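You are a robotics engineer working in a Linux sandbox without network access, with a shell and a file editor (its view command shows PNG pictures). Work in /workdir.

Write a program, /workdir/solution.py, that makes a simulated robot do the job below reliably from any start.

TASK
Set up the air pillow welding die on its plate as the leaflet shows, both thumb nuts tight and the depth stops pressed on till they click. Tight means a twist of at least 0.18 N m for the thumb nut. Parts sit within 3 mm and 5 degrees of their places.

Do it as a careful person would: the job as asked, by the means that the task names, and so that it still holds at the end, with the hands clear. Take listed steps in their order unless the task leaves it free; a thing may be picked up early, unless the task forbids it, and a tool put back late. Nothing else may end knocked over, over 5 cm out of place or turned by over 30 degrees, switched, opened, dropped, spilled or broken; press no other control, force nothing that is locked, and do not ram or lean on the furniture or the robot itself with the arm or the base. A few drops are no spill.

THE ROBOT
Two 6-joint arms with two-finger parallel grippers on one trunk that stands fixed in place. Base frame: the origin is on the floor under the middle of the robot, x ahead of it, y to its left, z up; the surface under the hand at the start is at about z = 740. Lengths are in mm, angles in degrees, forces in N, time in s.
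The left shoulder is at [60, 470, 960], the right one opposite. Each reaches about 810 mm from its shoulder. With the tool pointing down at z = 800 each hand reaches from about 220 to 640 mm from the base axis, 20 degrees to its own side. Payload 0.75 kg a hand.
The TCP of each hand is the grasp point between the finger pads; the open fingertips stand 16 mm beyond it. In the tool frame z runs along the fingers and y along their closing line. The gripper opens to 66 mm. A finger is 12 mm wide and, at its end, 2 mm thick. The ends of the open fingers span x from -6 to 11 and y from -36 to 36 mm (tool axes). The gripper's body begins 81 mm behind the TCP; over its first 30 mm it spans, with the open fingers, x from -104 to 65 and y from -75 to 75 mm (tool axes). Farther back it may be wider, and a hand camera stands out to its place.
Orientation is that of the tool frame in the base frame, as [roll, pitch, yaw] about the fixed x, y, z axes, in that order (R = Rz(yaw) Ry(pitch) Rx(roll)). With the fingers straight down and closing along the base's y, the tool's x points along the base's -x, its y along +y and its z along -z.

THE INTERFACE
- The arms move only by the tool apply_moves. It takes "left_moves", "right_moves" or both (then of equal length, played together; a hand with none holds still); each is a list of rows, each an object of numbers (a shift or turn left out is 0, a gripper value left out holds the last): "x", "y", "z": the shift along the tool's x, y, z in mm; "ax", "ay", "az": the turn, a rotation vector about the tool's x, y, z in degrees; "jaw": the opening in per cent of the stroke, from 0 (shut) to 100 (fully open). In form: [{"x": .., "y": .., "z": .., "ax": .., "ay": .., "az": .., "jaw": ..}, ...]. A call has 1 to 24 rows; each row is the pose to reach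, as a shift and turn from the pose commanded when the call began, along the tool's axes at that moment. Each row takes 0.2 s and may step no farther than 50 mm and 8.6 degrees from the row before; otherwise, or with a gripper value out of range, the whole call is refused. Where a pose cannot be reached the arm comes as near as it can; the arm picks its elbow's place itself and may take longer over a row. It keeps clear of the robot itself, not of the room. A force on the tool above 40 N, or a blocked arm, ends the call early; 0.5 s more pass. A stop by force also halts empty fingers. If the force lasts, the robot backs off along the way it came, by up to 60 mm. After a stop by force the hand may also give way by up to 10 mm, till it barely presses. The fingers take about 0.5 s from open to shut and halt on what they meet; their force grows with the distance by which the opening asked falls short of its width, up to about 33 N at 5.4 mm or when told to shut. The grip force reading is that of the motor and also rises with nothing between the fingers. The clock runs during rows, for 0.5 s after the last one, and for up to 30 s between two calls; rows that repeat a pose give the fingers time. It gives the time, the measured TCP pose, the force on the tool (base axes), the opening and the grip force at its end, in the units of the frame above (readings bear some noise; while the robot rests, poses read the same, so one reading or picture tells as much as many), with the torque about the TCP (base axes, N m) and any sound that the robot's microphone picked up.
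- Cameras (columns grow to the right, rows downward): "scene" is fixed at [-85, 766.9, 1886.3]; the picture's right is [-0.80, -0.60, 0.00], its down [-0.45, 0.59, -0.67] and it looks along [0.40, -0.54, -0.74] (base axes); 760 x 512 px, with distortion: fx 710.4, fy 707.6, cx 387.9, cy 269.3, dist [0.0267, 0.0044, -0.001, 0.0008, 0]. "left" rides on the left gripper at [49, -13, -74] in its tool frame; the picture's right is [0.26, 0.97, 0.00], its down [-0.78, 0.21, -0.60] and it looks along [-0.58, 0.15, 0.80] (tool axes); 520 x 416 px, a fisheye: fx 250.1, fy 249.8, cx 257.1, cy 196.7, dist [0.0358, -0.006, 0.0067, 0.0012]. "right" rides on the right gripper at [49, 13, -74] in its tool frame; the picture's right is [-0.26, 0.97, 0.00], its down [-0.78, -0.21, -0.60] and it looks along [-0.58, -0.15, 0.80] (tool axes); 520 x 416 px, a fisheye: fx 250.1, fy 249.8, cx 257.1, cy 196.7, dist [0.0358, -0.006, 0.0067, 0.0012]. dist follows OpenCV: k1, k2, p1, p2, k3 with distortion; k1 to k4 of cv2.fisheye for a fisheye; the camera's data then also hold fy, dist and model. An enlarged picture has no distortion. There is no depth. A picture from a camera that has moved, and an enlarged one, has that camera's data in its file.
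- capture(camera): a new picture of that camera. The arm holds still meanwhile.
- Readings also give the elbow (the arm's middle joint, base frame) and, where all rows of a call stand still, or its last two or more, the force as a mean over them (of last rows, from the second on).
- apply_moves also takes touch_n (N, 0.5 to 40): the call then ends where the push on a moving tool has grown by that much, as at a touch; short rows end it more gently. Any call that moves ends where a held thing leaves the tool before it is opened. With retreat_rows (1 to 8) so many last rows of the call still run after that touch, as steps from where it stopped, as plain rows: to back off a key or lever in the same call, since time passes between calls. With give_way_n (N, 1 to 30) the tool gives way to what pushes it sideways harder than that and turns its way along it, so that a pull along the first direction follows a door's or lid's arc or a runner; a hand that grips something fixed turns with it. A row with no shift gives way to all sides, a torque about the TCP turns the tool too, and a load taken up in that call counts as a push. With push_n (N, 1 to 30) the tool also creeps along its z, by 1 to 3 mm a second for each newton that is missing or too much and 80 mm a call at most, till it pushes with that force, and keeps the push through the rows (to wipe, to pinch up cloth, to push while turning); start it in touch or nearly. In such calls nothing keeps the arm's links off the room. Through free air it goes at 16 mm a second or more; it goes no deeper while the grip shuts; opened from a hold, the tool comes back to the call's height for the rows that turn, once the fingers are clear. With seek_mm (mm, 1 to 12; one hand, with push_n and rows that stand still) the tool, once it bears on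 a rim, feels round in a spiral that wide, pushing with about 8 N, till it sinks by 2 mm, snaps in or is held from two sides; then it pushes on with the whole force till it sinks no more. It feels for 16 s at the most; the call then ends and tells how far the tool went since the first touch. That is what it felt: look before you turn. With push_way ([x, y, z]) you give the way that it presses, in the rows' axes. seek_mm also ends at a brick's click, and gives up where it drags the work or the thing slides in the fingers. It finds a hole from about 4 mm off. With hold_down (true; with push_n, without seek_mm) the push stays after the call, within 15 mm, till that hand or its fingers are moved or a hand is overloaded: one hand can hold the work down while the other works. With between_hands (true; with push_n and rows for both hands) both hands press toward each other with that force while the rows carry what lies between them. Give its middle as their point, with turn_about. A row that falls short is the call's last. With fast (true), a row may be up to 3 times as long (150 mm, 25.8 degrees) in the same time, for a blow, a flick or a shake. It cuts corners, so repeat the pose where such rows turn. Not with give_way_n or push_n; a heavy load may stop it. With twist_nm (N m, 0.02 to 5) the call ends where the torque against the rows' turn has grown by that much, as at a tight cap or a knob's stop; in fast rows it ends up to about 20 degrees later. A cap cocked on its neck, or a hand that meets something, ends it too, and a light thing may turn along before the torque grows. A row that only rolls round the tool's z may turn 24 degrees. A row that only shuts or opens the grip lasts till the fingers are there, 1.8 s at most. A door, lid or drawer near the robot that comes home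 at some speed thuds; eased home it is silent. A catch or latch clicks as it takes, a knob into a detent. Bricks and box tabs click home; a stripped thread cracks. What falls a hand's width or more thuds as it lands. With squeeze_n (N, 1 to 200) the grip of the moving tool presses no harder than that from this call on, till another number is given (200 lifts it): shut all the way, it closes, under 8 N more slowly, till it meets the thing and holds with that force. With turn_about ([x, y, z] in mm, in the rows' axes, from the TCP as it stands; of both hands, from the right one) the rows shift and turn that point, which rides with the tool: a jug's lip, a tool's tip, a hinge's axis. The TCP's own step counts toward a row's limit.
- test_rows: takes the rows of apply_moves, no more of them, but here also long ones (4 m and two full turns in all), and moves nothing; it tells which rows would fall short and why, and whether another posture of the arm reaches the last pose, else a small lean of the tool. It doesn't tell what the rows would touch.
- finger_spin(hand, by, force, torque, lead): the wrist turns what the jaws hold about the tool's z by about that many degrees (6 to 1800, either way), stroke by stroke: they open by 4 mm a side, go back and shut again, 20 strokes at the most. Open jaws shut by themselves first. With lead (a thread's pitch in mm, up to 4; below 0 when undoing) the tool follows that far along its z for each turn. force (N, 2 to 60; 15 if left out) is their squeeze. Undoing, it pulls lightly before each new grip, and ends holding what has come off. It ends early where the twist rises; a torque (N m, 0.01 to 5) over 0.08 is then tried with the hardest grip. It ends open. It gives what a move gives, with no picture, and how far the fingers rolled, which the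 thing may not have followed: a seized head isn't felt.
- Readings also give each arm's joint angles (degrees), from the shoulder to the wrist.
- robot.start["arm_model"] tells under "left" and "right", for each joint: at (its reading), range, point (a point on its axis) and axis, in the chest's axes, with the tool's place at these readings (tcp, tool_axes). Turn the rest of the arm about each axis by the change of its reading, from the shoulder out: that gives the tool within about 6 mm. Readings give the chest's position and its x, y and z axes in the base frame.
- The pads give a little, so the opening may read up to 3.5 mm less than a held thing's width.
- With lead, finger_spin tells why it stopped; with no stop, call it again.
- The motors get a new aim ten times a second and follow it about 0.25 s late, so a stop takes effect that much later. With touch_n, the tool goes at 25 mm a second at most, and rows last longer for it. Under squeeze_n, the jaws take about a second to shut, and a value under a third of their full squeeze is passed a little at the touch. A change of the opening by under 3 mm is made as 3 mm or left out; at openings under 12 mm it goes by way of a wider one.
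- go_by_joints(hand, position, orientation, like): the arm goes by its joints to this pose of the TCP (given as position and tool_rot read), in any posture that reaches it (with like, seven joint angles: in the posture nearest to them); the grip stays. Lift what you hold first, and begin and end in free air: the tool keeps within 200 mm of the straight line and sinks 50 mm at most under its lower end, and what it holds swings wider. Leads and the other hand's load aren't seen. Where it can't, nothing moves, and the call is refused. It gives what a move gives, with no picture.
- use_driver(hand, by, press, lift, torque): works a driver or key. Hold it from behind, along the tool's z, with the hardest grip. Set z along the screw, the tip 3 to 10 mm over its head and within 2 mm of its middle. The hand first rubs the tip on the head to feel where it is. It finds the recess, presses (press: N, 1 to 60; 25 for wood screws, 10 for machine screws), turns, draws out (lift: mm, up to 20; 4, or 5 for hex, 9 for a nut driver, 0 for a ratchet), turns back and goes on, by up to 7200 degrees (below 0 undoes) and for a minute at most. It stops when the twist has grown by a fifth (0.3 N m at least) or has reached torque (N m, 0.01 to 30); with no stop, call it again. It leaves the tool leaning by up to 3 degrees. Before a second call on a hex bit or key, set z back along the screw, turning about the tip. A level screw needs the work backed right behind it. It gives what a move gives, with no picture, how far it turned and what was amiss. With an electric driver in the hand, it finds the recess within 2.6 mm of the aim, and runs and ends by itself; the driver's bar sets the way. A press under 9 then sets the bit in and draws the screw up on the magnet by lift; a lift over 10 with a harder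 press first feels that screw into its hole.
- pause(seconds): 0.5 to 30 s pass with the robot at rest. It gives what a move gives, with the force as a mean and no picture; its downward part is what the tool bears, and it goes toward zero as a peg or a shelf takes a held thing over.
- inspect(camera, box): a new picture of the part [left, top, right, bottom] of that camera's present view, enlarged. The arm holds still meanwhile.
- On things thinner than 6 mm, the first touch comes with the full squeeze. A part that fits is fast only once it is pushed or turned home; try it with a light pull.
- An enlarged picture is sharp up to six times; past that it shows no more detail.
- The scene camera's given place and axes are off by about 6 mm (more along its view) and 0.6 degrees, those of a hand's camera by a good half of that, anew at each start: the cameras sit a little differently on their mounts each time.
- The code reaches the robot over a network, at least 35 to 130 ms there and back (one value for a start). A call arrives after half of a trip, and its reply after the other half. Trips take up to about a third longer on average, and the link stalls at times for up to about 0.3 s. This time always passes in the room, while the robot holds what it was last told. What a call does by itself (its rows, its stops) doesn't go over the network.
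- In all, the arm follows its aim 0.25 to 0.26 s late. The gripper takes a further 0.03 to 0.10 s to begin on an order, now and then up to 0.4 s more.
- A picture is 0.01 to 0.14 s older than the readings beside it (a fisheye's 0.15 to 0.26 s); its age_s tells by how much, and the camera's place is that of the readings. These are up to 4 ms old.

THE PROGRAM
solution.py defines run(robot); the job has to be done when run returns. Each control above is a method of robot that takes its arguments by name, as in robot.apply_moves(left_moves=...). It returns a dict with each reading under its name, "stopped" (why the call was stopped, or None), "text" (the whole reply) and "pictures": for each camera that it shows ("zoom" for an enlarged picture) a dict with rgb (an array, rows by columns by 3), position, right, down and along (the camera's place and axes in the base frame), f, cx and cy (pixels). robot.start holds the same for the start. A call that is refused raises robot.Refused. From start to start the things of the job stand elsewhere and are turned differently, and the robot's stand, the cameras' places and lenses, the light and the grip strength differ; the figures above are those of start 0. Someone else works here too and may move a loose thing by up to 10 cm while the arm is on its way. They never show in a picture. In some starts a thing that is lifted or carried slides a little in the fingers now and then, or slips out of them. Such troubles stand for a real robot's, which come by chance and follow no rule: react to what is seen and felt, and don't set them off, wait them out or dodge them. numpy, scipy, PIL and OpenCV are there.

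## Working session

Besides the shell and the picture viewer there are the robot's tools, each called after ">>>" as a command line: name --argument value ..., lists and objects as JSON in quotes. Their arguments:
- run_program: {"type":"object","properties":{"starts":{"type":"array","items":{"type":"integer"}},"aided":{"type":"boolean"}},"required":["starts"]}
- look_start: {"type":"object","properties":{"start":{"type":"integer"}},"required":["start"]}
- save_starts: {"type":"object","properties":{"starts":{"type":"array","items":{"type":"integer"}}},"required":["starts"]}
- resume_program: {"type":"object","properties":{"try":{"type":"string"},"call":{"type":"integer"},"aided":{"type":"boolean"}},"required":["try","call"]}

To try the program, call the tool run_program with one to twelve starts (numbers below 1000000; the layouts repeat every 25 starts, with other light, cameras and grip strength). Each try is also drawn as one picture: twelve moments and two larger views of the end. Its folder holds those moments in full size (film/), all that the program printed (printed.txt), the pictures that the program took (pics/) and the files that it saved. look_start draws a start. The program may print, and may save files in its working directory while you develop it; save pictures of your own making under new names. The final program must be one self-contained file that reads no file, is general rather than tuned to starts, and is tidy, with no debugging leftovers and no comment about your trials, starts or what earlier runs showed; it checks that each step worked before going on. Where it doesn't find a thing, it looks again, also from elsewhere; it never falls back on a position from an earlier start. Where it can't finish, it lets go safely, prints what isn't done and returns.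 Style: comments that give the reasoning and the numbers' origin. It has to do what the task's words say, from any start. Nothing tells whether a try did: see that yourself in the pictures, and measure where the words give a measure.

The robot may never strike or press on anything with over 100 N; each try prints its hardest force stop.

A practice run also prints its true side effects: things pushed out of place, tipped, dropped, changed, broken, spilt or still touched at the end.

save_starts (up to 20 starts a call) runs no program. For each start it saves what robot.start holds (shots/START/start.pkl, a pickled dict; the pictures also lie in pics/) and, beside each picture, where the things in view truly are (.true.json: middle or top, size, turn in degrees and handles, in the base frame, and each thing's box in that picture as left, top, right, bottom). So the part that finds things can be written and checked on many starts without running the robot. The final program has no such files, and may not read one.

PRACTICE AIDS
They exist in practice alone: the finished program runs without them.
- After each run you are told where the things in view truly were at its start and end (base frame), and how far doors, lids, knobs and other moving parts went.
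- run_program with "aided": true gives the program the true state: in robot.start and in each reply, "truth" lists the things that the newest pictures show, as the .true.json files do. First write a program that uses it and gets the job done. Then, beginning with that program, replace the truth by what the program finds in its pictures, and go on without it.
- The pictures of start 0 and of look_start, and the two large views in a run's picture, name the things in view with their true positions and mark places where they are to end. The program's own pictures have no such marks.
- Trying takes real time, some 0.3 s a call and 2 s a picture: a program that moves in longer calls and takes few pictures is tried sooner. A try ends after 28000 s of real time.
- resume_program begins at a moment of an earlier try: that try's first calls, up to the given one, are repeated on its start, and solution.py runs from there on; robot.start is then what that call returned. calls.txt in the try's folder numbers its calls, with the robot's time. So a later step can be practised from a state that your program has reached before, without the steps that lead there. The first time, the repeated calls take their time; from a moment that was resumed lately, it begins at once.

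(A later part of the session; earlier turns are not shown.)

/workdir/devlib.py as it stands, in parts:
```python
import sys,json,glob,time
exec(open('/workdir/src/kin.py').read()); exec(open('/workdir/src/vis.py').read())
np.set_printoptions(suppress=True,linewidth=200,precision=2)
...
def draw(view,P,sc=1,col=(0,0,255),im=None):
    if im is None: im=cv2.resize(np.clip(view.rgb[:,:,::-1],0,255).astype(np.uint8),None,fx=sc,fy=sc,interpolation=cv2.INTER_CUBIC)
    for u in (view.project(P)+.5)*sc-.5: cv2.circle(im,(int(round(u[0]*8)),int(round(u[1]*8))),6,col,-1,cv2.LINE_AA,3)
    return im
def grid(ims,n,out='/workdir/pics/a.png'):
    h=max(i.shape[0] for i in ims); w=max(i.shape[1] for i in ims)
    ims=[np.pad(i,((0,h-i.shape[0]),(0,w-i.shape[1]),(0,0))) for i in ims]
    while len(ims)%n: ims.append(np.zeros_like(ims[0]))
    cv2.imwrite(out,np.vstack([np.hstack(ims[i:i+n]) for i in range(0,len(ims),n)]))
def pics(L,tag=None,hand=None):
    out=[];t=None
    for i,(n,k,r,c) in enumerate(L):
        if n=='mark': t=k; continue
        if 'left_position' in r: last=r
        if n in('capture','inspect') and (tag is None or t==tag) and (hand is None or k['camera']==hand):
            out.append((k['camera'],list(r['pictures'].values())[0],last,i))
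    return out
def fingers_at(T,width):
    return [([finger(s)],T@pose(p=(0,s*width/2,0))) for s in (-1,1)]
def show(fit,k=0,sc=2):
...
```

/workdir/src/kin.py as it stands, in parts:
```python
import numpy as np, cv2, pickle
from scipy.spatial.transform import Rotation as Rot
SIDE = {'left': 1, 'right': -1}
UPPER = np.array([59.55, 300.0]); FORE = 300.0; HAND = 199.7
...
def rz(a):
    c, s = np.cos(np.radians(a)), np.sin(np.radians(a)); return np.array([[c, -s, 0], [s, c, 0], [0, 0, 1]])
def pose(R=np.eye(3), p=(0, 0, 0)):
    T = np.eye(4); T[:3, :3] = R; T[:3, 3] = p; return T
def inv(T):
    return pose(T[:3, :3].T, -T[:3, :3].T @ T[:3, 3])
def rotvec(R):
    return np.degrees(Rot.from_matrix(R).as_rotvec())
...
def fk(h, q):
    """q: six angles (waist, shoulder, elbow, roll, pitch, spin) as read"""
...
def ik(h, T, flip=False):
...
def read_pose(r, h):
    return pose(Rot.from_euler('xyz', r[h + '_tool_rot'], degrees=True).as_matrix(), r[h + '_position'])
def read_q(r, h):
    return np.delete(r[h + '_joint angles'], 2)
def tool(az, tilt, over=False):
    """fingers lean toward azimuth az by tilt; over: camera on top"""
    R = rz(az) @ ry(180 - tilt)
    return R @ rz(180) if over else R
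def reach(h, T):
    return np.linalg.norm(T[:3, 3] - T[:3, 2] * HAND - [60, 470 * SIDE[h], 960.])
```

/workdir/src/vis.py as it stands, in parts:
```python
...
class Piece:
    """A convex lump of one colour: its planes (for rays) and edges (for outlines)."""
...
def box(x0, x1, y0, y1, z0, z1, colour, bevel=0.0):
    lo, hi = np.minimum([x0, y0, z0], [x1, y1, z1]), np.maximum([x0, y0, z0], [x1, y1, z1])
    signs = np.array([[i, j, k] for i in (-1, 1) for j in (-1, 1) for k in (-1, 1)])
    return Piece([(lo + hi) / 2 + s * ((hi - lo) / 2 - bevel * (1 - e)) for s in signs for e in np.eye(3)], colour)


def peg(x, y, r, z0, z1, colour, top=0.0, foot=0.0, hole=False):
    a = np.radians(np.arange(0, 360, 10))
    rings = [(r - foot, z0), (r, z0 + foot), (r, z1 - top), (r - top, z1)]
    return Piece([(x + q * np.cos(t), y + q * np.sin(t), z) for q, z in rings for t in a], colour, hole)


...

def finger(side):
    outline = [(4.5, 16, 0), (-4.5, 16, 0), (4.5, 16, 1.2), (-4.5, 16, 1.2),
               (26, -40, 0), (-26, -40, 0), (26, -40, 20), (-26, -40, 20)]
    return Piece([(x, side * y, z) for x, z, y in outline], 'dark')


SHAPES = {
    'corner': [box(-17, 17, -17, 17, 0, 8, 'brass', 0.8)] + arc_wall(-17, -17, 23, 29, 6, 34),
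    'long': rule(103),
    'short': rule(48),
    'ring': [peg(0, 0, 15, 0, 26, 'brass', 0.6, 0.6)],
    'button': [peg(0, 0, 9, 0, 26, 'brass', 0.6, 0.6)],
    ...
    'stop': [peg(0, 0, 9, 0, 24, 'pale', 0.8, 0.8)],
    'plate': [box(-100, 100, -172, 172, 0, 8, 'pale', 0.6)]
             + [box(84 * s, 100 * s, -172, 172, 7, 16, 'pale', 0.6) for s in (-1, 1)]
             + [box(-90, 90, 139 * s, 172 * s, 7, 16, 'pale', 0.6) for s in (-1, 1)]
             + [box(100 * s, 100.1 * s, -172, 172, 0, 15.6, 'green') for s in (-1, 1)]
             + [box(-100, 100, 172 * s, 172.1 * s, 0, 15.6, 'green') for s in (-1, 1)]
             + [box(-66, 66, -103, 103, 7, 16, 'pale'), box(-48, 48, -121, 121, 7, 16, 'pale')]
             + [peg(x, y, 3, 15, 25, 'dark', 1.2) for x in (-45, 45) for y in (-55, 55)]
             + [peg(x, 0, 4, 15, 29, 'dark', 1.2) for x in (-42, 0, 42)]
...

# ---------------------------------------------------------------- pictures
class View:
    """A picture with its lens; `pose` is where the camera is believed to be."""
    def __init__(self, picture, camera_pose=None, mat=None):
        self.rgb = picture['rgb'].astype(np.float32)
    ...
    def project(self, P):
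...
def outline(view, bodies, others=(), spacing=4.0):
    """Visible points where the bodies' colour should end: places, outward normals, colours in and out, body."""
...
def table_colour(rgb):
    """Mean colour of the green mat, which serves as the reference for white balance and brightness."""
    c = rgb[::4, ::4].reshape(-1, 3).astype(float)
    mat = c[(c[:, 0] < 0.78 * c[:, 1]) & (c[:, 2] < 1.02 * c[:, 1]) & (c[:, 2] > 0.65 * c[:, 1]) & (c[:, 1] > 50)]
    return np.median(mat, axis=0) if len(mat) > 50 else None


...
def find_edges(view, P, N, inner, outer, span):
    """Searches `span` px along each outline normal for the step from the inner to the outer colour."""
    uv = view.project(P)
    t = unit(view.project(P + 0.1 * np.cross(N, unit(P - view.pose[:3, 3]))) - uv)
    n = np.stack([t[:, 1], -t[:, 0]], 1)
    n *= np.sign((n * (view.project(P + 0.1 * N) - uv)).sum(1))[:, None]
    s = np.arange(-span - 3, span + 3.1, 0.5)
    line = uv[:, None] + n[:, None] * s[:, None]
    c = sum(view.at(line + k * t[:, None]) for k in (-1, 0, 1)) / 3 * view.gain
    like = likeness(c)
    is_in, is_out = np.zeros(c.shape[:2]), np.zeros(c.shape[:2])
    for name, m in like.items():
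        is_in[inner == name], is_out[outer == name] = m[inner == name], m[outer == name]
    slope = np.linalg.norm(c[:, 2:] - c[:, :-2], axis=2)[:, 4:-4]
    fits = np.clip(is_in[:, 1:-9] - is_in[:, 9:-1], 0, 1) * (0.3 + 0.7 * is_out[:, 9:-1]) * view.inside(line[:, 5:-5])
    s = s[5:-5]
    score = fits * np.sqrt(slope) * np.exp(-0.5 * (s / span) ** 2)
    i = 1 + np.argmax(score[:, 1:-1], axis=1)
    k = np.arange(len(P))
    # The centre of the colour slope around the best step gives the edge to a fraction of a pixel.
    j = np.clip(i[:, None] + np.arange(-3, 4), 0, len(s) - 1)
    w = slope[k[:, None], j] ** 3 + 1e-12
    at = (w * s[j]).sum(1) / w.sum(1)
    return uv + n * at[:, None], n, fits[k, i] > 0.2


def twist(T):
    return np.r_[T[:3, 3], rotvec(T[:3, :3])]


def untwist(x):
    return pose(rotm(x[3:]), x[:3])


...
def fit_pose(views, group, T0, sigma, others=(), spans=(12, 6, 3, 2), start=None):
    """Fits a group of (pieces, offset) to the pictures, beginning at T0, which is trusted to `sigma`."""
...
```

```bash
cd /workdir; python - <<'E'
s=open('/workdir/src/vis.py').read()
a=s.index("def finger(side):"); b=s.index("SHAPES = {")
s=s[:a]+'''def finger(side):
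    """One finger in the tip frame at zero opening: a wedge whose face toes in by 6 degrees, and its round root."""
    wedge = [(5, 0, 0), (-5, 0, 0), (5, 1.5, 0), (-5, 1.5, 0),
             (19.9, 5, -50), (-23, 5, -50), (14.6, 24.3, -50), (-23, 24.3, -50)]
    root = [(x, y, z) for x in (-28, 22) for y, z in ((5, -50), (24, -48), (36, -56), (40, -68), (36, -90), (8, -90))]
    return [Piece([(x, side * y, z) for x, y, z in part], 'dark') for part in (wedge, root)]


FINGERS = {side: finger(side) for side in (-1, 1)}
'''+s[b:]
a=s.index("             + [peg(x, y, 3, 15, 25"); b=s.index("}\n\n\n# ---------------------------------------------------------------- pictures")
s=s[:a]+'''             + [peg(x, y, 3, 15, 24, 'dark', 1.4) for x in (-45, 45) for y in (-55, 55)]
             + [peg(x, 0, 4, 15, 28, 'dark', 1.3) for x in (-42, 0, 42)]
             + [peg(50 * s, 156 * s, 4, 15, 28, 'dark', 1.3) for s in (-1, 1)]
             + [peg(-26, 99, 10.6, 15, 26, 'dark', 1.3)]
             + [peg(0, y, 4, 15, 39, 'pale', 1.2) for y in (-55, 55)],
'''+s[b:]
s=s.replace("""    at = (w * s[j]).sum(1) / w.sum(1)
""","""    at = (w * s[j]).sum(1) / w.sum(1)
    # Light spills over into the darker side, by about 0.3 px at a black and white edge.
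    inside, outside = c[k, i].sum(1), c[k, i + 10].sum(1)
    at -= 0.4 * (inside - outside) / (inside + outside + 0.1)
""")
s=s.replace("box(84 * s, 100 * s, -172, 172, 7, 16, 'pale', 0.6)","box(84 * s, 99.8 * s, -171.8, 171.8, 7, 16, 'pale')").replace("box(-90, 90, 139 * s, 172 * s, 7, 16, 'pale', 0.6)","box(-90, 90, 139 * s, 171.8 * s, 7, 16, 'pale')").replace("box(-100, 100, -172, 172, 0, 8, 'pale', 0.6)","box(-99, 99, -171, 171, 0, 8, 'pale')")
s=s.replace("box(100 * s, 100.1 * s, -172, 172, 0, 15.6, 'green')","box(99.8 * s, 100 * s, -172, 172, 0, 15.8, 'green')").replace("box(-100, 100, 172 * s, 172.1 * s, 0, 15.6, 'green')","box(-100, 100, 171.8 * s, 172 * s, 0, 15.8, 'green')")
open('/workdir/src/vis.py','w').write(s)
d=open('/workdir/devlib.py').read()
d=d.replace("return [([finger(s)],T@pose(p=(0,s*width/2,0))) for s in (-1,1)]","return [(FINGERS[s],T@pose(p=(3.6,s*width/2,16))) for s in (-1,1)]")
open('/workdir/devlib.py','w').write(d)
E
cat > t1.py <<'E'
exec(open('devlib.py').read())
ims=[]
L=pickle.load(open(f'runs/008_start3/log.pkl','rb'))
print(L[0][2]['arm_model']['left']['range'],L[0][2]['arm_model']['right']['range'])
for h,m in (('left',[1.63,-1.89,1.43,-0.2,-0.01,-0.15]),('right',[2.58,-1.8,0,-0.06,0.23,0.07])):
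  for hh,p,r,i in pics(L,'finger',h):
    if p['f']>300 or r[h+'_width']<5: continue
    v=View(p); v.pose=v.given@untwist(np.array(m))
    P=outline(v,fingers_at(read_pose(r,h),r[h+'_width']))[0]
    ims.append(draw(v,P,1))
grid(ims,3); print({k:v for k,v in p.items() if k!='rgb'})
E
python t1.py
```

```text
[[-175.0, 175.0], [-104.0, 70.0], [0.0, 0.0], [2.0, 178.0], [-175.0, 175.0], [-105.0, 126.0], [-175.0, 175.0]] [[-175.0, 175.0], [-104.0, 70.0], [0.0, 0.0], [2.0, 178.0], [-175.0, 175.0], [-105.0, 126.0], [-175.0, 175.0]]
{'position': array([279.5, -89.3, 929.3]), 'right': array([ 0.25,  0.97, -0.02]), 'down': array([ 0.79, -0.19,  0.59]), 'along': array([ 0.57, -0.16, -0.81]), 'f': 582.7, 'cx': 251.5, 'cy': 332.6, 'age_s': 0.203}
```

View /workdir/pics/a.png

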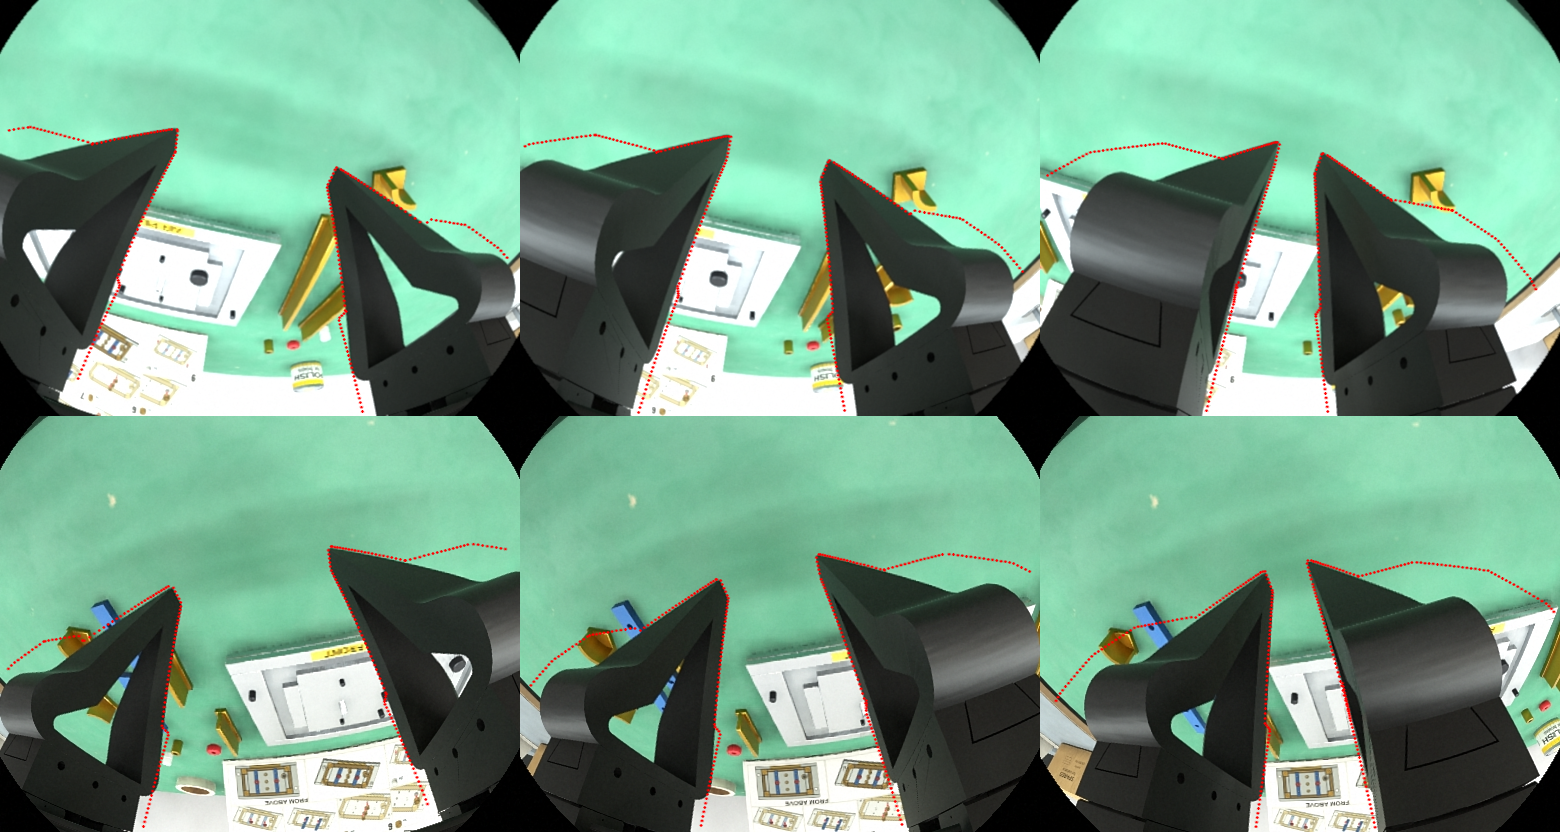

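```bash
cd /workdir; python - <<'E'
s=open('/workdir/src/vis.py').read()
s=s.replace("for x in (-28, 22) for y, z in ((5, -50), (24, -48), (36, -56), (40, -68), (36, -90), (8, -90))]","for x in (-23, 14) for y, z in ((5, -50), (24, -50), (31, -56), (34, -66), (30, -88), (9, -88))]")
open('/workdir/src/vis.py','w').write(s)
E
cat > src/core.py <<'E'


# ---------------------------------------------------------------- calibration
class Calibration:
    """Kalman filter over each arm's errors and the plate's place, fed by what the hand cameras see.

    Per arm: six joint offsets, the camera's shift and turn on its mount, and a shift of the shoulder.
    The table top at z = 740 fixes the height and the level of the frame.
    """
    ARM = [1.0, 1.2, 1.2, 2, 2, 2] + [3.5] * 3 + [0.35] * 3 + [4] * 3
    AT = {'left': 0, 'right': 15}

    def __init__(self, start):
        self.x = np.zeros(33)
        self.P = np.diag(np.square(self.ARM * 2 + [20, 20, 5]))
        self.mount = {h: inv(read_pose(start, h)) @ View(start['pictures'][h], mat=np.ones(3)).given for h in SIDE}

    def errors(self, hand, x=None):
        return (self.x if x is None else x)[self.AT[hand]:][:15]

    def tip(self, hand, q, x=None):
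        e = self.errors(hand, x)
        return pose(p=e[12:]) @ fk(hand, q + e[:6]) @ TIP

    def camera_in_tip(self, hand, x=None):
        return inv(TIP) @ self.mount[hand] @ untwist(self.errors(hand, x)[6:12])

    def camera(self, hand, q, x=None):
        return self.tip(hand, q, x) @ self.camera_in_tip(hand, x)

    def joints(self, hand, T):
        """Joint readings at which the tip truly is at T, or None where that is out of reach."""
        e = self.errors(hand)
        q = ik(hand, pose(p=-e[12:]) @ T @ inv(TIP))
        return None if q is None else q - e[:6]

    def plate(self, x=None):
        x = self.x if x is None else x
        return pose(rz(x[32]), (x[30], x[31], TABLE))

    def loosen_plate(self, mm, degrees):
        self.P[30:, 30:] += np.diag(np.square([mm, mm, degrees]))

    def slope(self, model, x):
        back = inv(model(x))
        return np.stack([twist(back @ model(x + 0.01 * e)) / 0.01 for e in np.eye(len(x))], 1)

    def doubt(self, model, noise):
        """Covariance of the pose that `model` predicts, with the `noise` that no parameter explains."""
        J = self.slope(model, self.x)
        return J @ self.P @ J.T + np.diag(np.square(noise))

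    def learn(self, model, noise, seen, cov):
        """Takes in a pose that was fitted with doubt(model, noise) as its prior."""
        x = self.x
        for _ in range(2):
            J = self.slope(model, x)
            S = J @ self.P @ J.T + np.diag(np.square(noise))
            K = self.P @ J.T @ np.linalg.inv(S)
            x = self.x + K @ (twist(inv(model(x)) @ seen) + J @ (x - self.x))
        w, V = np.linalg.eigh(S - cov)
        self.x, self.P = x, self.P - K @ (V * np.maximum(w, 0)) @ V.T @ K.T


# ---------------------------------------------------------------- arms
class Arm:
    """One arm, moved by the true pose of the middle of its fingertips."""
    # Friction lets each joint rest this many degrees to either side of where gravity alone would hold it.
    PLAY = np.array([0.3, 0.72, 0.55, 0.22, 0.25, 0.33])

    def __init__(self, rig, hand):
        self.rig, self.hand, self.cal = rig, hand, rig.cal
        self.aim = self.q
        self.trail = {way: -way * self.PLAY for way in (-1, 1)}
        self.mat = None

    def joints_at(self, T):
        """The pose reading resolves the joints more finely than their own readings do."""
        coarse, fine = read_q(self.rig.reading, self.hand), ik(self.hand, T)
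        return coarse if fine is None or np.abs(fine - coarse).max() > 2 else fine

    @property
    def q(self):
        return self.joints_at(read_pose(self.rig.reading, self.hand))

    @property
    def tip(self):
        return self.cal.tip(self.hand, self.q)

    @property
    def width(self):
        return self.rig.reading[self.hand + '_width']

    def sag(self, q):
        """Degrees by which the arm's weight bends shoulder and elbow; it goes with their levers."""
        upper = UPPER @ [np.cos(np.radians(q[1])), np.sin(np.radians(q[1]))]
        fore = FORE * np.cos(np.radians(q[1] + q[2] - 90))
        hand = 100 * np.cos(np.radians(q[1] + q[2] + q[4] - 90))
        return np.array([0, (2.2 * upper + 1.3 * fore + hand) / 700, (1.3 * fore + hand) / 700, 0, 0, 0])

    def aim_for(self, goal, since):
        """The command that leaves the joints at `goal`, allowing for sag and for friction on the way there."""
        way = np.sign(goal - since) * (np.abs(goal - since) > 0.02)
        still = np.clip(since - self.aim - self.sag(since), self.trail[1] / 2, self.trail[-1] / 2)
        return goal - self.sag(goal) - np.select([way > 0, way < 0], [self.trail[1], self.trail[-1]], still), way

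    def send(self, aim):
        T = fk(self.hand, aim)
        reply = self.rig.call('go_by_joints', hand=self.hand, position=T[:3, 3].tolist(),
                              orientation=Rot.from_matrix(T[:3, :3]).as_euler('xyz', degrees=True).tolist(),
                              like=np.insert(aim, 2, 0).tolist())
        self.aim = aim
        return reply

    def rows(self, aims, jaw=None, **options):
        back, rows = inv(fk(self.hand, self.aim)), []
        for aim in aims:
            rows.append(dict(zip(('x', 'y', 'z', 'ax', 'ay', 'az'), twist(back @ fk(self.hand, aim)).round(3).tolist())))
            if jaw is not None:
                rows[-1]['jaw'] = jaw
        reply = self.rig.call('apply_moves', **{self.hand + '_moves': rows}, **options)
        self.aim = aims[-1]
        return reply

    def go(self, T):
        return self.send(self.aim_for(self.cal.joints(self.hand, T), self.q)[0])

    def step(self, T, learn=True, by_rows=False):
        """A short, slow move; what each joint makes of it tells how far it trails its command."""
        before, goal = self.q, self.cal.joints(self.hand, T)
        aim, way = self.aim_for(goal, before)
        reply = self.rows([self.aim + (aim - self.aim) * k for k in (0.5, 1)]) if by_rows else self.send(aim)
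        if learn:
            after = self.q
            stuck = (after - before) * way < np.minimum(0.3 * np.abs(goal - before), 0.04)
            trail = after - aim - self.sag(after) - way * 0.07 * stuck
            for w in (-1, 1):
                self.trail[w] = np.where(way == w, trail, self.trail[w])
            for w in (-1, 1):
                self.trail[w] = np.where(way == -w, w * np.clip(w * self.trail[w], w * self.trail[-w] - 3 * self.PLAY,
                                                                w * self.trail[-w] - self.PLAY), self.trail[w])
        return reply

    def miss(self, T):
        now = self.tip
        return np.r_[T[:3, 3] - now[:3, 3], rotvec(T[:3, :3] @ now[:3, :3].T)]

    def settle(self, T, tolerance=0.4, tries=8, **k):
        for _ in range(tries):
            miss = self.miss(T)
            if np.linalg.norm(miss[:2]) < tolerance and abs(miss[2]) < 2 * tolerance and np.abs(miss[3:]).max() < tolerance:
                return True
            self.step(T, **k)
        return False

    def jaws(self, opening, **options):
        return self.rows([self.aim], jaw=float(np.clip(opening / 0.66, 0, 100)), **options)

    def look(self, at=None, size=0):
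        """The whole picture, or an enlarged one of `size` mm around the point `at`, with the camera's true pose."""
        if at is None:
            time.sleep(0.3)  # a fisheye's picture is up to 0.26 s old
            picture = self.rig.call('capture', camera=self.hand)['pictures'][self.hand]
            mat = table_colour(picture['rgb'])
            self.mat, self.lens = self.mat if mat is None else mat, picture
        else:
            whole = View(self.lens, self.cal.camera(self.hand, self.q), self.mat)
            half = np.clip(size * whole.f[0] / np.linalg.norm(at - whole.pose[:3, 3]) / 2, 44, 200)
            u, v = np.clip(whole.project(at), half, np.array(whole.rgb.shape[1::-1]) - half)
            box = [int(u - half), int(v - half), int(u + half), int(v + half)]
            picture = self.rig.call('inspect', camera=self.hand, box=box)['pictures']['zoom']
        view = View(picture, mat=self.mat)
        view.hand, view.width = self.hand, self.width
        view.q = self.joints_at(view.given @ inv(self.cal.mount[self.hand]))
        return self.rig.place(view)


def fingers(tip, width):
    return [(FINGERS[s], tip @ pose(p=(0, s * width / 2, 0))) for s in (-1, 1)]


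class Rig:
    def __init__(self, robot):
        self.robot, self.reading = robot, robot.start
        self.cal = Calibration(robot.start)
        self.arms = {h: Arm(self, h) for h in SIDE}

    def call(self, name, **options):
        reply = getattr(self.robot, name)(**options)
        if 'left_position' in reply:
            self.reading = reply
        return reply

    def place(self, view):
        """Gives a view the pose that the calibration now holds for it."""
        view.tip = self.cal.tip(view.hand, view.q)
        view.pose = view.tip @ self.cal.camera_in_tip(view.hand)
        view.fingers = fingers(view.tip, view.width)
        return view

    def see_fingers(self, view):
        """The fingertips in the picture tell how the camera sits on its mount."""
        model, noise = (lambda x: inv(self.cal.camera_in_tip(view.hand, x))), [0.3, 0.2, 0.3, 0.15, 0.15, 0.15]
        self.place(view)
        group = [(pieces[:1], T) for pieces, T in fingers(np.eye(4), view.width)]
        roots = [(pieces[1:], T) for pieces, T in view.fingers]
        fit = fit_pose([view], group, view.tip, self.cal.doubt(model, noise), roots, spans=(24, 12, 6, 3, 2))
        if fit.share > 0.5:
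            self.cal.learn(model, noise, inv(view.pose) @ fit.T, fit.cov)
        return fit

    def see_plate(self, views, group, others=()):
        """Fits the plate, with what is on it, to pictures from one pose and learns from that."""
        first = views[0]
        model = lambda x: inv(self.cal.camera(first.hand, first.q, x)) @ self.cal.plate(x)
        noise = [0.5, 0.5, 0.6, 0.1, 0.1, 0.1]
        for view in views:
            self.place(view)
        doubt = self.cal.doubt(model, noise)
        spans = (25, 16, 10, 6, 3, 2) if np.trace(doubt[:3, :3]) > 25 else (8, 4, 2, 2)
        fit = fit_pose(views, group, self.cal.plate(), doubt, first.fingers + list(others), spans)
        if fit.share > 0.5 and fit.count > 40:
            seen = inv(first.pose) @ fit.T
            self.cal.learn(model, noise, seen, fit.cov)
            for view in views:
                self.place(view)
            fit.T = first.pose @ seen
        return fit
E
sed -i 's/^import numpy as np, cv2, pickle/import numpy as np, cv2, pickle, time/; s/^SIDE = .*/&\nTABLE = 740.0/' src/kin.py
cat >> src/kin.py <<'E'
TIP = pose(p=(3.6, 0, 16))
E
cat > src/dev.py <<'E'

LOG=[]
class Spy:
    def __init__(s,robot): s.robot=robot; s.start=robot.start; s.Refused=robot.Refused; s.n=0; LOG.append(('start',{},robot.start))
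    def __getattr__(s,n):
        def f(**k):
            try: r=getattr(s.robot,n)(**k)
            except s.Refused as e: LOG.append(('refused',k,str(e))); raise
            s.n+=1; q=dict(r); q['n']=s.n
            if 'pictures' in q: q['pictures']={c:{a:(cv2.imencode('.png',b)[1] if a=='rgb' else b) for a,b in p.items()} for c,p in q['pictures'].items()}
            LOG.append((n,k,q)); return r
        return f
def note(tag,**k): LOG.append(('note',tag,k))
def run(robot):
    import traceback
    try: exp(Spy(robot))
    except Exception: traceback.print_exc(); print(traceback.format_exc()[-900:])
    finally: pickle.dump(LOG,open('log.pkl','wb'))
E
cat > exp.py <<'E'

def exp(robot):
    rig=Rig(robot); cal=rig.cal; cal.x[30]=555
    PL=[(SHAPES['plate'],np.eye(4))]
    for h,s in SIDE.items(): rig.arms[h].go(pose(tool(0,0),[280,480*s,960]))
    for h,s in SIDE.items():
        a=rig.arms[h]
        a.go(pose(tool(0,0),[300,450*s,950])); v=a.look(); f=rig.see_fingers(v); note('fing',share=f.share,x=cal.x.copy())
        a.jaws(20); f=rig.see_fingers(a.look(a.tip[:3,3],70)); note('fing',share=f.share,x=cal.x.copy()); a.jaws(66)
        for p,az,t in [((330,430,950),0,0),((470,440,950),0,0),((600,430,930),0,15),((680,330,900),-20,30),((560,270,950),0,0),((440,250,950),0,0),((350,150,950),0,0),((500,130,860),-45,0),((480,140,880),-130,0),((520,40,880),-60,25)]:
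            a.go(pose(tool(az*s,t),[p[0],p[1]*s,p[2]])); v=a.look(); f=rig.see_plate([v],PL); note('survey',share=f.share,count=f.count,x=cal.x.copy(),sd=np.sqrt(np.diag(cal.P)),q=v.q,h=h)
        rng=np.random.default_rng(1)
        for p,az,t in [((300,120,860),0,0),((440,10,860),-90,10),((700,280,860),-20,35)]:
          for by in (False,True):
            T=pose(tool(az*s,t),[p[0],p[1]*s,p[2]])
            a.go(pose(p=(0,0,40))@T); a.go(T); note('servo',p=p,by=by,miss=a.miss(T),what='go')
            for k in range(3):
                for i in range(6):
                    a.step(T,by_rows=by); m=a.miss(T); note('servo',p=p,by=by,miss=m,what='s%d'%i)
                    if np.linalg.norm(m[:2])<.35 and abs(m[2])<.7: break
                if k<2: T=pose(p=np.r_[rng.normal(0,1,2),-3])@T
            for k in range(6):
                T=pose(p=(0,0,-3))@T; a.step(T,by_rows=by); note('servo',p=p,by=by,miss=a.miss(T),what='down')
        a.go(pose(tool(0,0),[400,400*s,960])); a.go(pose(tool(0,0),[280,480*s,960]))
E
cat > mk.sh <<'E'
cd /workdir; cat src/kin.py src/vis.py src/core.py $(ls src/job*.py 2>/dev/null) src/dev.py ${1:-exp.py} > solution.py; python -c "import solution"
E
sh mk.sh
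```

```text
(no output)
```

>>> run_program --starts '[1,2]' --aided true

```text
start 1: the program ran to its end; ended at 351 s after 350 calls; force stops 0; side effects: none; picture: runs/009_start1/film.png
truly, at the start (base frame, mm): die plate middle [555.0, 0.0, 759.0], turned -90.0 degrees; corner rule middle [383.0, 369.0, 757.0], turned -58.0 degrees; corner rule middle [537.0, 356.0, 757.0], turned 14.0 degrees; corner rule middle [446.0, -384.0, 757.0], turned -87.0 degrees; corner rule middle [543.0, -428.0, 757.0], turned 66.0 degrees; long rule middle [571.0, 236.0, 757.0], turned -3.0 degrees; short rule middle [424.0, -213.0, 757.0], turned 1.0 degrees; clamp bar middle [450.0, -274.0, 745.0], turned -69.0 degrees; long rule middle [503.0, 298.0, 757.0], turned -1.0 degrees; short rule middle [612.0, -227.0, 757.0], turned 6.0 degrees; clamp bar middle [525.0, -335.0, 745.0], turned -90.0 degrees; valve ring middle [557.0, 446.0, 753.0], turned -114.0 degrees; quilting button middle [474.0, 426.0, 753.0], turned -88.0 degrees; quilting button middle [695.0, 145.0, 753.0], turned -86.0 degrees; quilting button middle [618.0, -289.0, 753.0], turned -123.0 degrees; thumb nut middle [682.0, 340.0, 747.0], turned -123.0 degrees
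truly, at the end (base frame, mm): die plate middle [555.0, 0.0, 759.0], turned -90.0 degrees; corner rule middle [383.0, 369.0, 757.0], turned -58.0 degrees; corner rule middle [537.0, 356.0, 757.0], turned 14.0 degrees; corner rule middle [446.0, -384.0, 757.0], turned -87.0 degrees; corner rule middle [543.0, -428.0, 757.0], turned 66.0 degrees; long rule middle [571.0, 236.0, 757.0], turned -3.0 degrees; short rule middle [424.0, -213.0, 757.0], turned 1.0 degrees; clamp bar middle [450.0, -274.0, 745.0], turned -69.0 degrees; long rule middle [503.0, 298.0, 757.0], turned -1.0 degrees; short rule middle [612.0, -227.0, 757.0], turned 6.0 degrees; clamp bar middle [525.0, -335.0, 745.0], turned -90.0 degrees; valve ring middle [557.0, 446.0, 753.0], turned -114.0 degrees; quilting button middle [474.0, 426.0, 753.0], turned -88.0 degrees; quilting button middle [695.0, 145.0, 753.0], turned -86.0 degrees; quilting button middle [618.0, -289.0, 753.0], turned -123.0 degrees; thumb nut middle [682.0, 340.0, 747.0], turned -123.0 degrees

start 2: the program ran to its end; ended at 333 s after 357 calls; force stops 0; side effects: none; picture: runs/009_start2/film.png
truly, at the start (base frame, mm): die plate middle [555.0, 0.0, 759.0], turned -90.0 degrees; corner rule middle [359.0, 232.0, 757.0], turned -67.0 degrees; corner rule middle [577.0, 340.0, 757.0], turned -6.0 degrees; corner rule middle [358.0, -326.0, 757.0], turned -57.0 degrees; corner rule middle [587.0, -414.0, 757.0], turned 59.0 degrees; long rule middle [564.0, 225.0, 757.0], turned 1.0 degrees; short rule middle [450.0, -223.0, 757.0], turned 20.0 degrees; clamp bar middle [596.0, -224.0, 745.0], turned -86.0 degrees; long rule middle [565.0, 292.0, 757.0], turned 2.0 degrees; short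 rule middle [729.0, -171.0, 757.0], turned -12.0 degrees; clamp bar middle [532.0, -276.0, 745.0], turned -90.0 degrees; valve ring middle [539.0, 429.0, 753.0], turned -98.0 degrees; quilting button middle [450.0, 414.0, 753.0], turned -99.0 degrees; quilting button middle [705.0, 244.0, 753.0], turned -83.0 degrees; quilting button middle [635.0, -311.0, 753.0], turned -58.0 degrees; thumb nut middle [699.0, 315.0, 747.0], turned -95.0 degrees
truly, at the end (base frame, mm): die plate middle [555.0, 0.0, 759.0], turned -90.0 degrees; corner rule middle [359.0, 232.0, 757.0], turned -67.0 degrees; corner rule middle [577.0, 340.0, 757.0], turned -6.0 degrees; corner rule middle [358.0, -326.0, 757.0], turned -57.0 degrees; corner rule middle [587.0, -414.0, 757.0], turned 59.0 degrees; long rule middle [564.0, 225.0, 757.0], turned 1.0 degrees; short rule middle [450.0, -223.0, 757.0], turned 20.0 degrees; clamp bar middle [596.0, -224.0, 745.0], turned -86.0 degrees; long rule middle [565.0, 292.0, 757.0], turned 2.0 degrees; short rule middle [729.0, -171.0, 757.0], turned -12.0 degrees; clamp bar middle [532.0, -276.0, 745.0], turned -90.0 degrees; valve ring middle [539.0, 429.0, 753.0], turned -98.0 degrees; quilting button middle [450.0, 414.0, 753.0], turned -99.0 degrees; quilting button middle [705.0, 244.0, 753.0], turned -83.0 degrees; quilting button middle [635.0, -311.0, 753.0], turned -58.0 degrees; thumb nut middle [699.0, 315.0, 747.0], turned -95.0 degrees
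```

```bash
cd /workdir; cat >> devlib.py <<'E'
def load(run):
    L=pickle.load(open(glob.glob(f'/workdir/runs/{run}*/log.pkl')[0] if '_' not in run else f'/workdir/runs/{run}/log.pkl','rb'))
    for n,k,r in L:
        if n not in('note','refused','start'):
            for p in r.get('pictures',{}).values(): p['png']=p['rgb']
    return L
def pic(r):
    p=dict(list(r['pictures'].values())[0]); p['rgb']=cv2.imdecode(p['png'],1); return p
def notes(L,tag): return [r for n,k,r in L if n=='note' and k==tag]
E
cat > t8.py <<'E'
exec(open('devlib.py').read())
for run in ('009_start1','009_start2'):
    L=load(run)
    print([round(n['share'],2) for n in notes(L,'fing')],[round(n['share'],2) for n in notes(L,'survey')])
    S=notes(L,'survey')
    for i in (2,6,9): print(S[i]['x'][:15],S[i]['x'][30:])
    print('sd',S[9]['sd'][:15])
    line=''
    for n in notes(L,'servo'):
        m=n['miss']
        if n['what']=='go': print(line); line='%d %s:'%(n['p'][0],'R' if n['by'] else 'J')
        line+=(' |' if n['what']=='s0' else ' v' if n['what']=='down' else ' ')+'%.1f/%.1f'%(np.hypot(*m[:2]),m[2])
    print(line)
E
python t8.py
```

```text
[0.9, 0.99, 0.84, 1.0] [0.86, 0.97, 0.0, 1.0, 0.95, 0.92, 0.79, 0.85, 0.92, 0.88, 0.76, 0.67, 0.0, 1.0, 0.95, 0.92, 0.79, 0.81, 0.89, 0.86]
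[ 0.    0.    0.    0.    0.    0.   -0.73 -1.93  0.64  0.12  0.25 -0.    0.    0.    0.  ] [555.   0.   0.]
[-0.07  0.29 -0.24  0.05  1.72 -0.34 -0.73 -1.93  0.64  0.12  0.24 -0.    0.15 -0.01  0.5 ] [551.27   0.21   0.04]
[-0.07  0.34 -0.39  0.09  1.86 -0.23 -0.43 -2.06  0.6   0.03  0.12 -0.04  0.15 -0.   -1.05] [551.29   0.08   0.08]
sd [0.85 0.24 0.38 0.1  0.38 0.18 0.25 0.26 0.24 0.08 0.11 0.11 3.93 3.93 2.4 ]

300 J: 0.8/1.2 |1.1/-0.7 0.9/-0.2 0.4/2.4 0.8/0.6 0.5/-0.3 1.1/-0.9 |0.6/0.1 1.6/0.5 0.5/0.4 0.4/0.4 0.2/0.1 |0.7/-0.9 0.9/0.8 1.1/-0.6 0.8/-0.9 1.6/0.3 1.2/0.3 v1.2/0.2 v1.3/-0.4 v1.5/-1.5 v0.3/1.0 v0.5/0.0 v0.9/-0.5
300 R: 0.4/-0.7 |0.3/1.0 0.7/-2.2 1.3/-0.4 0.9/1.6 1.5/0.6 1.1/0.5 |0.9/-1.0 1.3/0.1 1.1/0.8 1.3/0.0 1.5/0.1 1.1/-0.2 |1.4/-1.0 0.4/0.5 0.5/-0.0 1.5/0.8 1.1/0.9 2.0/-3.0 v0.2/-0.6 v1.6/-0.1 v0.4/0.1 v0.3/0.5 v0.1/-0.2 v0.7/0.8
440 J: 0.3/-2.6 |0.3/-1.6 0.2/0.0 |1.2/1.2 2.3/2.6 0.8/0.3 0.9/0.1 1.3/1.1 0.3/1.2 |1.4/-5.4 1.4/2.2 0.8/0.4 0.6/3.0 2.5/1.1 1.0/-3.4 v1.2/-0.5 v1.2/-2.1 v0.8/0.4 v0.6/0.9 v1.0/3.5 v1.2/-0.2
440 R: 1.0/-1.7 |1.1/-0.4 1.5/-1.2 2.4/-0.6 1.6/-1.3 1.1/0.4 1.2/1.1 |1.0/1.2 0.9/-0.1 0.8/-1.2 1.6/-1.5 1.4/-0.9 1.1/0.1 |0.9/-0.3 0.4/0.1 1.3/-0.5 0.1/-0.3 v1.7/-2.4 v0.6/2.2 v1.9/2.4 v0.4/0.6 v0.3/-0.8 v1.0/-0.2
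700 J: 1.1/-1.0 |0.9/-0.0 0.5/0.5 0.7/-1.2 0.8/0.2 1.2/1.2 1.8/-1.6 |2.1/-1.7 2.3/4.5 0.2/1.2 0.4/0.3 0.9/-1.6 1.1/-1.7 |3.1/0.6 2.4/1.0 2.4/-3.2 2.0/1.3 1.6/2.1 2.6/-1.0 v1.8/-2.0 v0.3/0.8 v1.0/1.6 v0.5/0.1 v1.2/-1.5 v0.3/0.6
700 R: 1.0/-0.3 |1.1/-1.3 0.2/1.8 0.5/0.6 1.4/-1.0 3.4/2.9 2.4/-4.2 |0.9/-1.2 1.3/1.3 1.0/0.6 1.1/-1.6 3.4/-3.1 2.2/2.8 |2.4/2.4 1.1/1.0 1.0/1.6 2.4/-1.1 1.0/-0.9 0.7/3.5 v1.6/0.3 v0.4/1.4 v1.3/0.0 v2.1/-3.4 v1.3/1.3 v1.5/1.8
300 J: 0.4/0.3 |1.1/1.1 0.8/0.4 1.1/-0.9 0.8/-1.3 0.6/0.9 1.2/1.1 |0.3/-0.5 |1.6/-0.1 0.2/0.2 v0.6/0.9 v0.5/-0.8 v0.8/-0.3 v0.7/0.9 v1.2/-0.6 v0.6/-0.4
300 R: 0.6/-0.9 |0.8/-0.8 0.8/-0.9 0.9/0.7 0.7/-0.5 2.1/-0.5 1.4/0.4 |0.9/2.2 0.8/-0.7 2.4/-1.6 1.2/-0.9 1.3/1.8 0.5/0.8 |1.7/-0.6 2.7/0.4 0.4/0.6 0.8/0.4 1.8/-0.3 0.1/-0.3 v1.5/1.6 v1.8/-1.1 v1.7/-1.5 v0.4/0.3 v0.6/0.6 v0.8/-0.3
440 J: 1.2/-1.1 |1.2/1.3 1.9/1.1 2.0/-2.1 2.5/0.2 3.0/2.5 1.8/-1.2 |1.5/-1.8 1.2/1.2 1.1/-2.2 1.2/-2.1 1.7/1.5 2.6/3.8 |1.9/-0.5 1.6/1.2 2.4/-0.5 2.6/0.2 0.9/0.2 1.2/-0.3 v0.4/-1.3 v1.9/-1.5 v0.9/0.7 v0.7/2.7 v0.4/0.8 v1.5/-2.0
440 R: 1.5/-2.4 |0.7/1.0 0.8/-2.4 1.5/-1.4 1.3/1.6 1.9/1.1 0.4/0.2 |0.8/-2.7 1.4/-1.1 0.8/1.8 1.8/1.8 0.4/1.0 0.6/0.2 |0.8/-1.2 2.5/3.2 0.7/-1.7 1.9/-2.9 2.0/0.2 1.2/-0.2 v1.7/-3.2 v0.5/-0.6 v0.5/-0.6 v1.0/2.6 v1.6/3.2 v0.9/0.6
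700 J: 0.2/-3.0 |1.2/-2.8 1.1/-2.8 0.6/-0.3 1.4/1.3 0.5/-0.2 1.2/-0.8 |1.5/-1.3 2.2/4.4 0.6/0.6 1.5/-1.9 1.2/-0.9 0.3/0.4 |1.9/-0.6 1.2/1.2 1.2/0.7 0.8/-0.6 2.4/-1.5 0.9/0.4 v2.0/1.7 v0.3/0.6 v1.8/-0.1 v0.4/-0.3 v0.1/-0.6 v0.8/0.5
700 R: 0.9/-0.5 |0.5/0.8 1.0/-3.2 1.0/1.4 3.0/3.1 2.1/-4.0 2.3/-0.3 |1.1/1.8 1.8/2.0 2.0/0.5 1.8/-0.4 2.1/0.4 3.1/1.9 |1.2/-2.7 1.5/-1.2 0.7/0.1 0.2/-0.0 v1.4/2.7 v1.8/-0.5 v1.0/-0.9 v1.6/2.0 v1.3/-0.8 v2.0/0.4
[0.91, 1.0, 0.83, 1.0] [0.67, 0.97, 0.0, 1.0, 1.0, 0.92, 0.83, 0.8, 0.95, 0.9, 0.79, 0.81, 0.0, 0.0, 0.98, 0.93, 0.78, 0.73, 0.92, 0.83]
[ 0.    0.    0.    0.    0.    0.   -1.68 -3.43 -3.44  0.01  0.5  -0.06  0.    0.    0.  ] [555.   0.   0.]
[-0.07 -0.17  0.62 -0.16  0.52  0.81 -1.74 -3.46 -3.43 -0.    0.53 -0.06  0.15 -0.01  0.12] [551.15   0.35   0.18]
[-0.08 -0.27  0.79 -0.14  0.52  0.7  -1.72 -3.57 -3.25 -0.19  0.53 -0.09  0.17 -0.06 -0.57] [550.84   1.48   0.08]
sd [0.85 0.24 0.37 0.1  0.36 0.18 0.26 0.26 0.25 0.07 0.11 0.11 3.93 3.93 2.38]

300 J: 1.0/1.1 |0.3/-0.8 0.5/0.9 0.9/1.0 2.3/-2.2 2.1/-0.3 0.5/1.5 |0.4/0.1 1.8/0.3 1.9/-0.2 1.7/0.9 1.7/-1.6 2.3/-1.0 |1.4/1.0 2.1/1.5 0.6/-0.3 1.2/-0.9 0.8/-0.1 1.6/-0.1 v0.3/-0.4 v1.5/0.9 v1.7/-0.6 v1.2/-0.4 v1.2/1.2 v0.5/-0.8
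300 R: 0.6/-0.3 |0.7/1.6 1.3/0.7 0.6/-0.4 0.4/-0.4 1.9/-0.4 1.3/0.3 |0.2/0.7 1.7/1.5 0.9/-1.4 0.9/1.5 1.8/0.3 1.5/-1.2 |1.7/0.2 2.5/1.0 1.2/-0.8 0.9/-0.0 1.0/1.2 0.7/1.2 v1.1/0.1 v0.5/-0.2 v0.9/0.2 v1.2/0.5 v2.1/1.4 v0.7/-0.1
440 J: 0.6/-1.4 |2.7/0.4 1.3/-1.0 0.2/1.5 0.7/-1.5 1.0/-0.6 0.7/0.3 |0.8/0.5 1.2/0.3 1.8/-2.7 2.0/0.4 1.8/2.4 1.3/-2.0 |2.2/-1.1 2.9/1.5 0.8/-2.7 0.7/3.5 1.0/-1.6 1.0/0.7 v2.5/2.0 v1.4/-0.4 v0.9/-2.5 v0.9/-1.4 v1.3/0.6 v1.9/0.3
440 R: 1.7/-0.8 |1.0/-1.1 1.1/-2.0 0.2/2.2 1.7/-3.2 2.7/-0.8 2.2/-0.2 |2.2/3.1 1.1/0.2 1.5/-2.8 1.0/-0.6 2.3/2.3 0.8/-2.4 |3.3/-0.4 1.1/6.6 3.1/0.8 1.0/-3.5 1.3/-1.0 2.3/-1.1 v0.6/1.8 v0.3/0.1 v0.7/0.1 v0.9/3.0 v0.3/-1.8 v0.7/-1.2
700 J: 2.3/-2.6 |1.7/-3.8 1.5/2.2 0.9/-1.5 3.4/-0.2 2.7/1.6 2.6/-2.2 |0.9/-0.3 2.4/2.6 2.1/-1.1 0.2/-0.3 |2.1/-2.5 1.4/0.7 0.5/2.7 1.1/0.7 0.8/0.3 1.8/-1.3 v1.4/-0.7 v1.1/-0.2 v1.7/1.2 v2.3/-0.1 v0.7/-1.5 v1.3/0.7
700 R: 0.5/-0.4 |0.5/0.5 1.4/3.0 2.7/0.4 2.1/-1.5 1.5/-3.1 1.6/3.9 |1.6/3.4 3.2/-3.9 1.3/-0.8 0.6/-4.5 2.5/-1.9 3.0/3.3 |2.2/-0.4 0.9/-0.1 1.2/2.4 1.7/-3.9 2.5/-1.5 3.2/2.9 v0.3/-2.3 v1.3/-1.2 v0.4/1.8 v1.3/0.7 v1.1/1.1 v1.6/-2.1
300 J: 0.9/1.3 |0.2/-0.9 1.0/0.2 1.2/-0.4 1.7/1.0 0.5/0.1 1.9/0.4 |0.6/-0.1 0.6/0.5 2.0/0.5 1.9/-1.5 1.3/0.2 1.6/0.6 |1.4/-0.9 0.3/0.5 v0.4/0.2 v2.3/-1.4 v0.4/0.3 v1.5/-0.1 v1.5/0.3 v1.1/1.1
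300 R: 1.2/-1.9 |0.3/-0.6 |0.6/-1.9 0.9/0.3 3.6/-2.0 0.7/0.8 1.8/1.2 1.7/-1.8 |1.3/1.4 1.9/1.5 1.0/-0.3 1.0/-0.4 1.1/0.3 0.5/0.1 v0.7/0.2 v0.9/1.4 v2.2/1.4 v1.6/0.2 v0.2/-0.2 v3.2/-1.5
440 J: 0.1/-2.8 |0.9/-2.8 1.1/-0.9 2.4/3.9 1.8/-3.5 1.0/1.3 0.5/-3.7 |1.7/-1.3 2.1/2.2 0.6/1.0 0.3/2.0 1.5/-1.6 2.4/0.1 |2.4/0.4 3.0/-3.3 0.8/3.1 2.5/1.8 2.8/-1.0 0.6/0.1 v0.7/-3.5 v1.0/5.0 v0.5/2.3 v1.4/-3.1 v0.6/-0.9 v0.4/-0.4
440 R: 0.5/0.6 |0.5/-2.3 0.6/3.1 0.9/3.2 1.2/-3.9 1.2/-1.8 1.3/5.2 |2.0/0.9 0.6/-1.0 0.7/1.1 0.6/-1.7 0.7/-0.4 1.3/-0.5 |0.5/-0.2 1.6/-0.5 1.2/1.9 1.5/-1.8 1.2/1.9 0.9/-0.7 v0.3/-0.5 v0.9/-2.8 v0.9/1.6 v0.5/1.4 v1.6/-0.6 v0.6/-1.5
700 J: 2.0/-0.8 |2.2/0.7 1.4/-1.8 2.4/3.2 1.6/1.4 1.2/-0.6 0.2/0.1 |0.6/-2.0 0.6/-0.0 1.4/0.7 0.5/0.4 1.2/-0.3 2.7/-1.7 |1.0/0.6 2.0/3.9 1.0/-0.6 1.2/-3.0 1.0/0.0 2.0/1.8 v1.3/0.2 v0.9/-0.6 v1.5/2.5 v0.3/-0.6 v0.9/-2.2 v1.5/-0.2
700 R: 1.4/0.0 |0.1/0.8 1.4/-1.0 1.8/-1.0 2.5/2.3 1.9/-1.3 2.0/-1.0 |1.2/0.3 1.0/0.0 1.1/-1.9 0.6/-1.0 0.9/0.1 1.0/1.0 |3.1/0.8 1.1/-0.1 4.6/0.6 2.8/-2.1 1.8/-0.4 2.2/0.4 v1.2/-2.4 v0.7/-2.5 v0.5/1.0 v1.7/1.2 v0.7/-0.2 v1.3/-0.6
```

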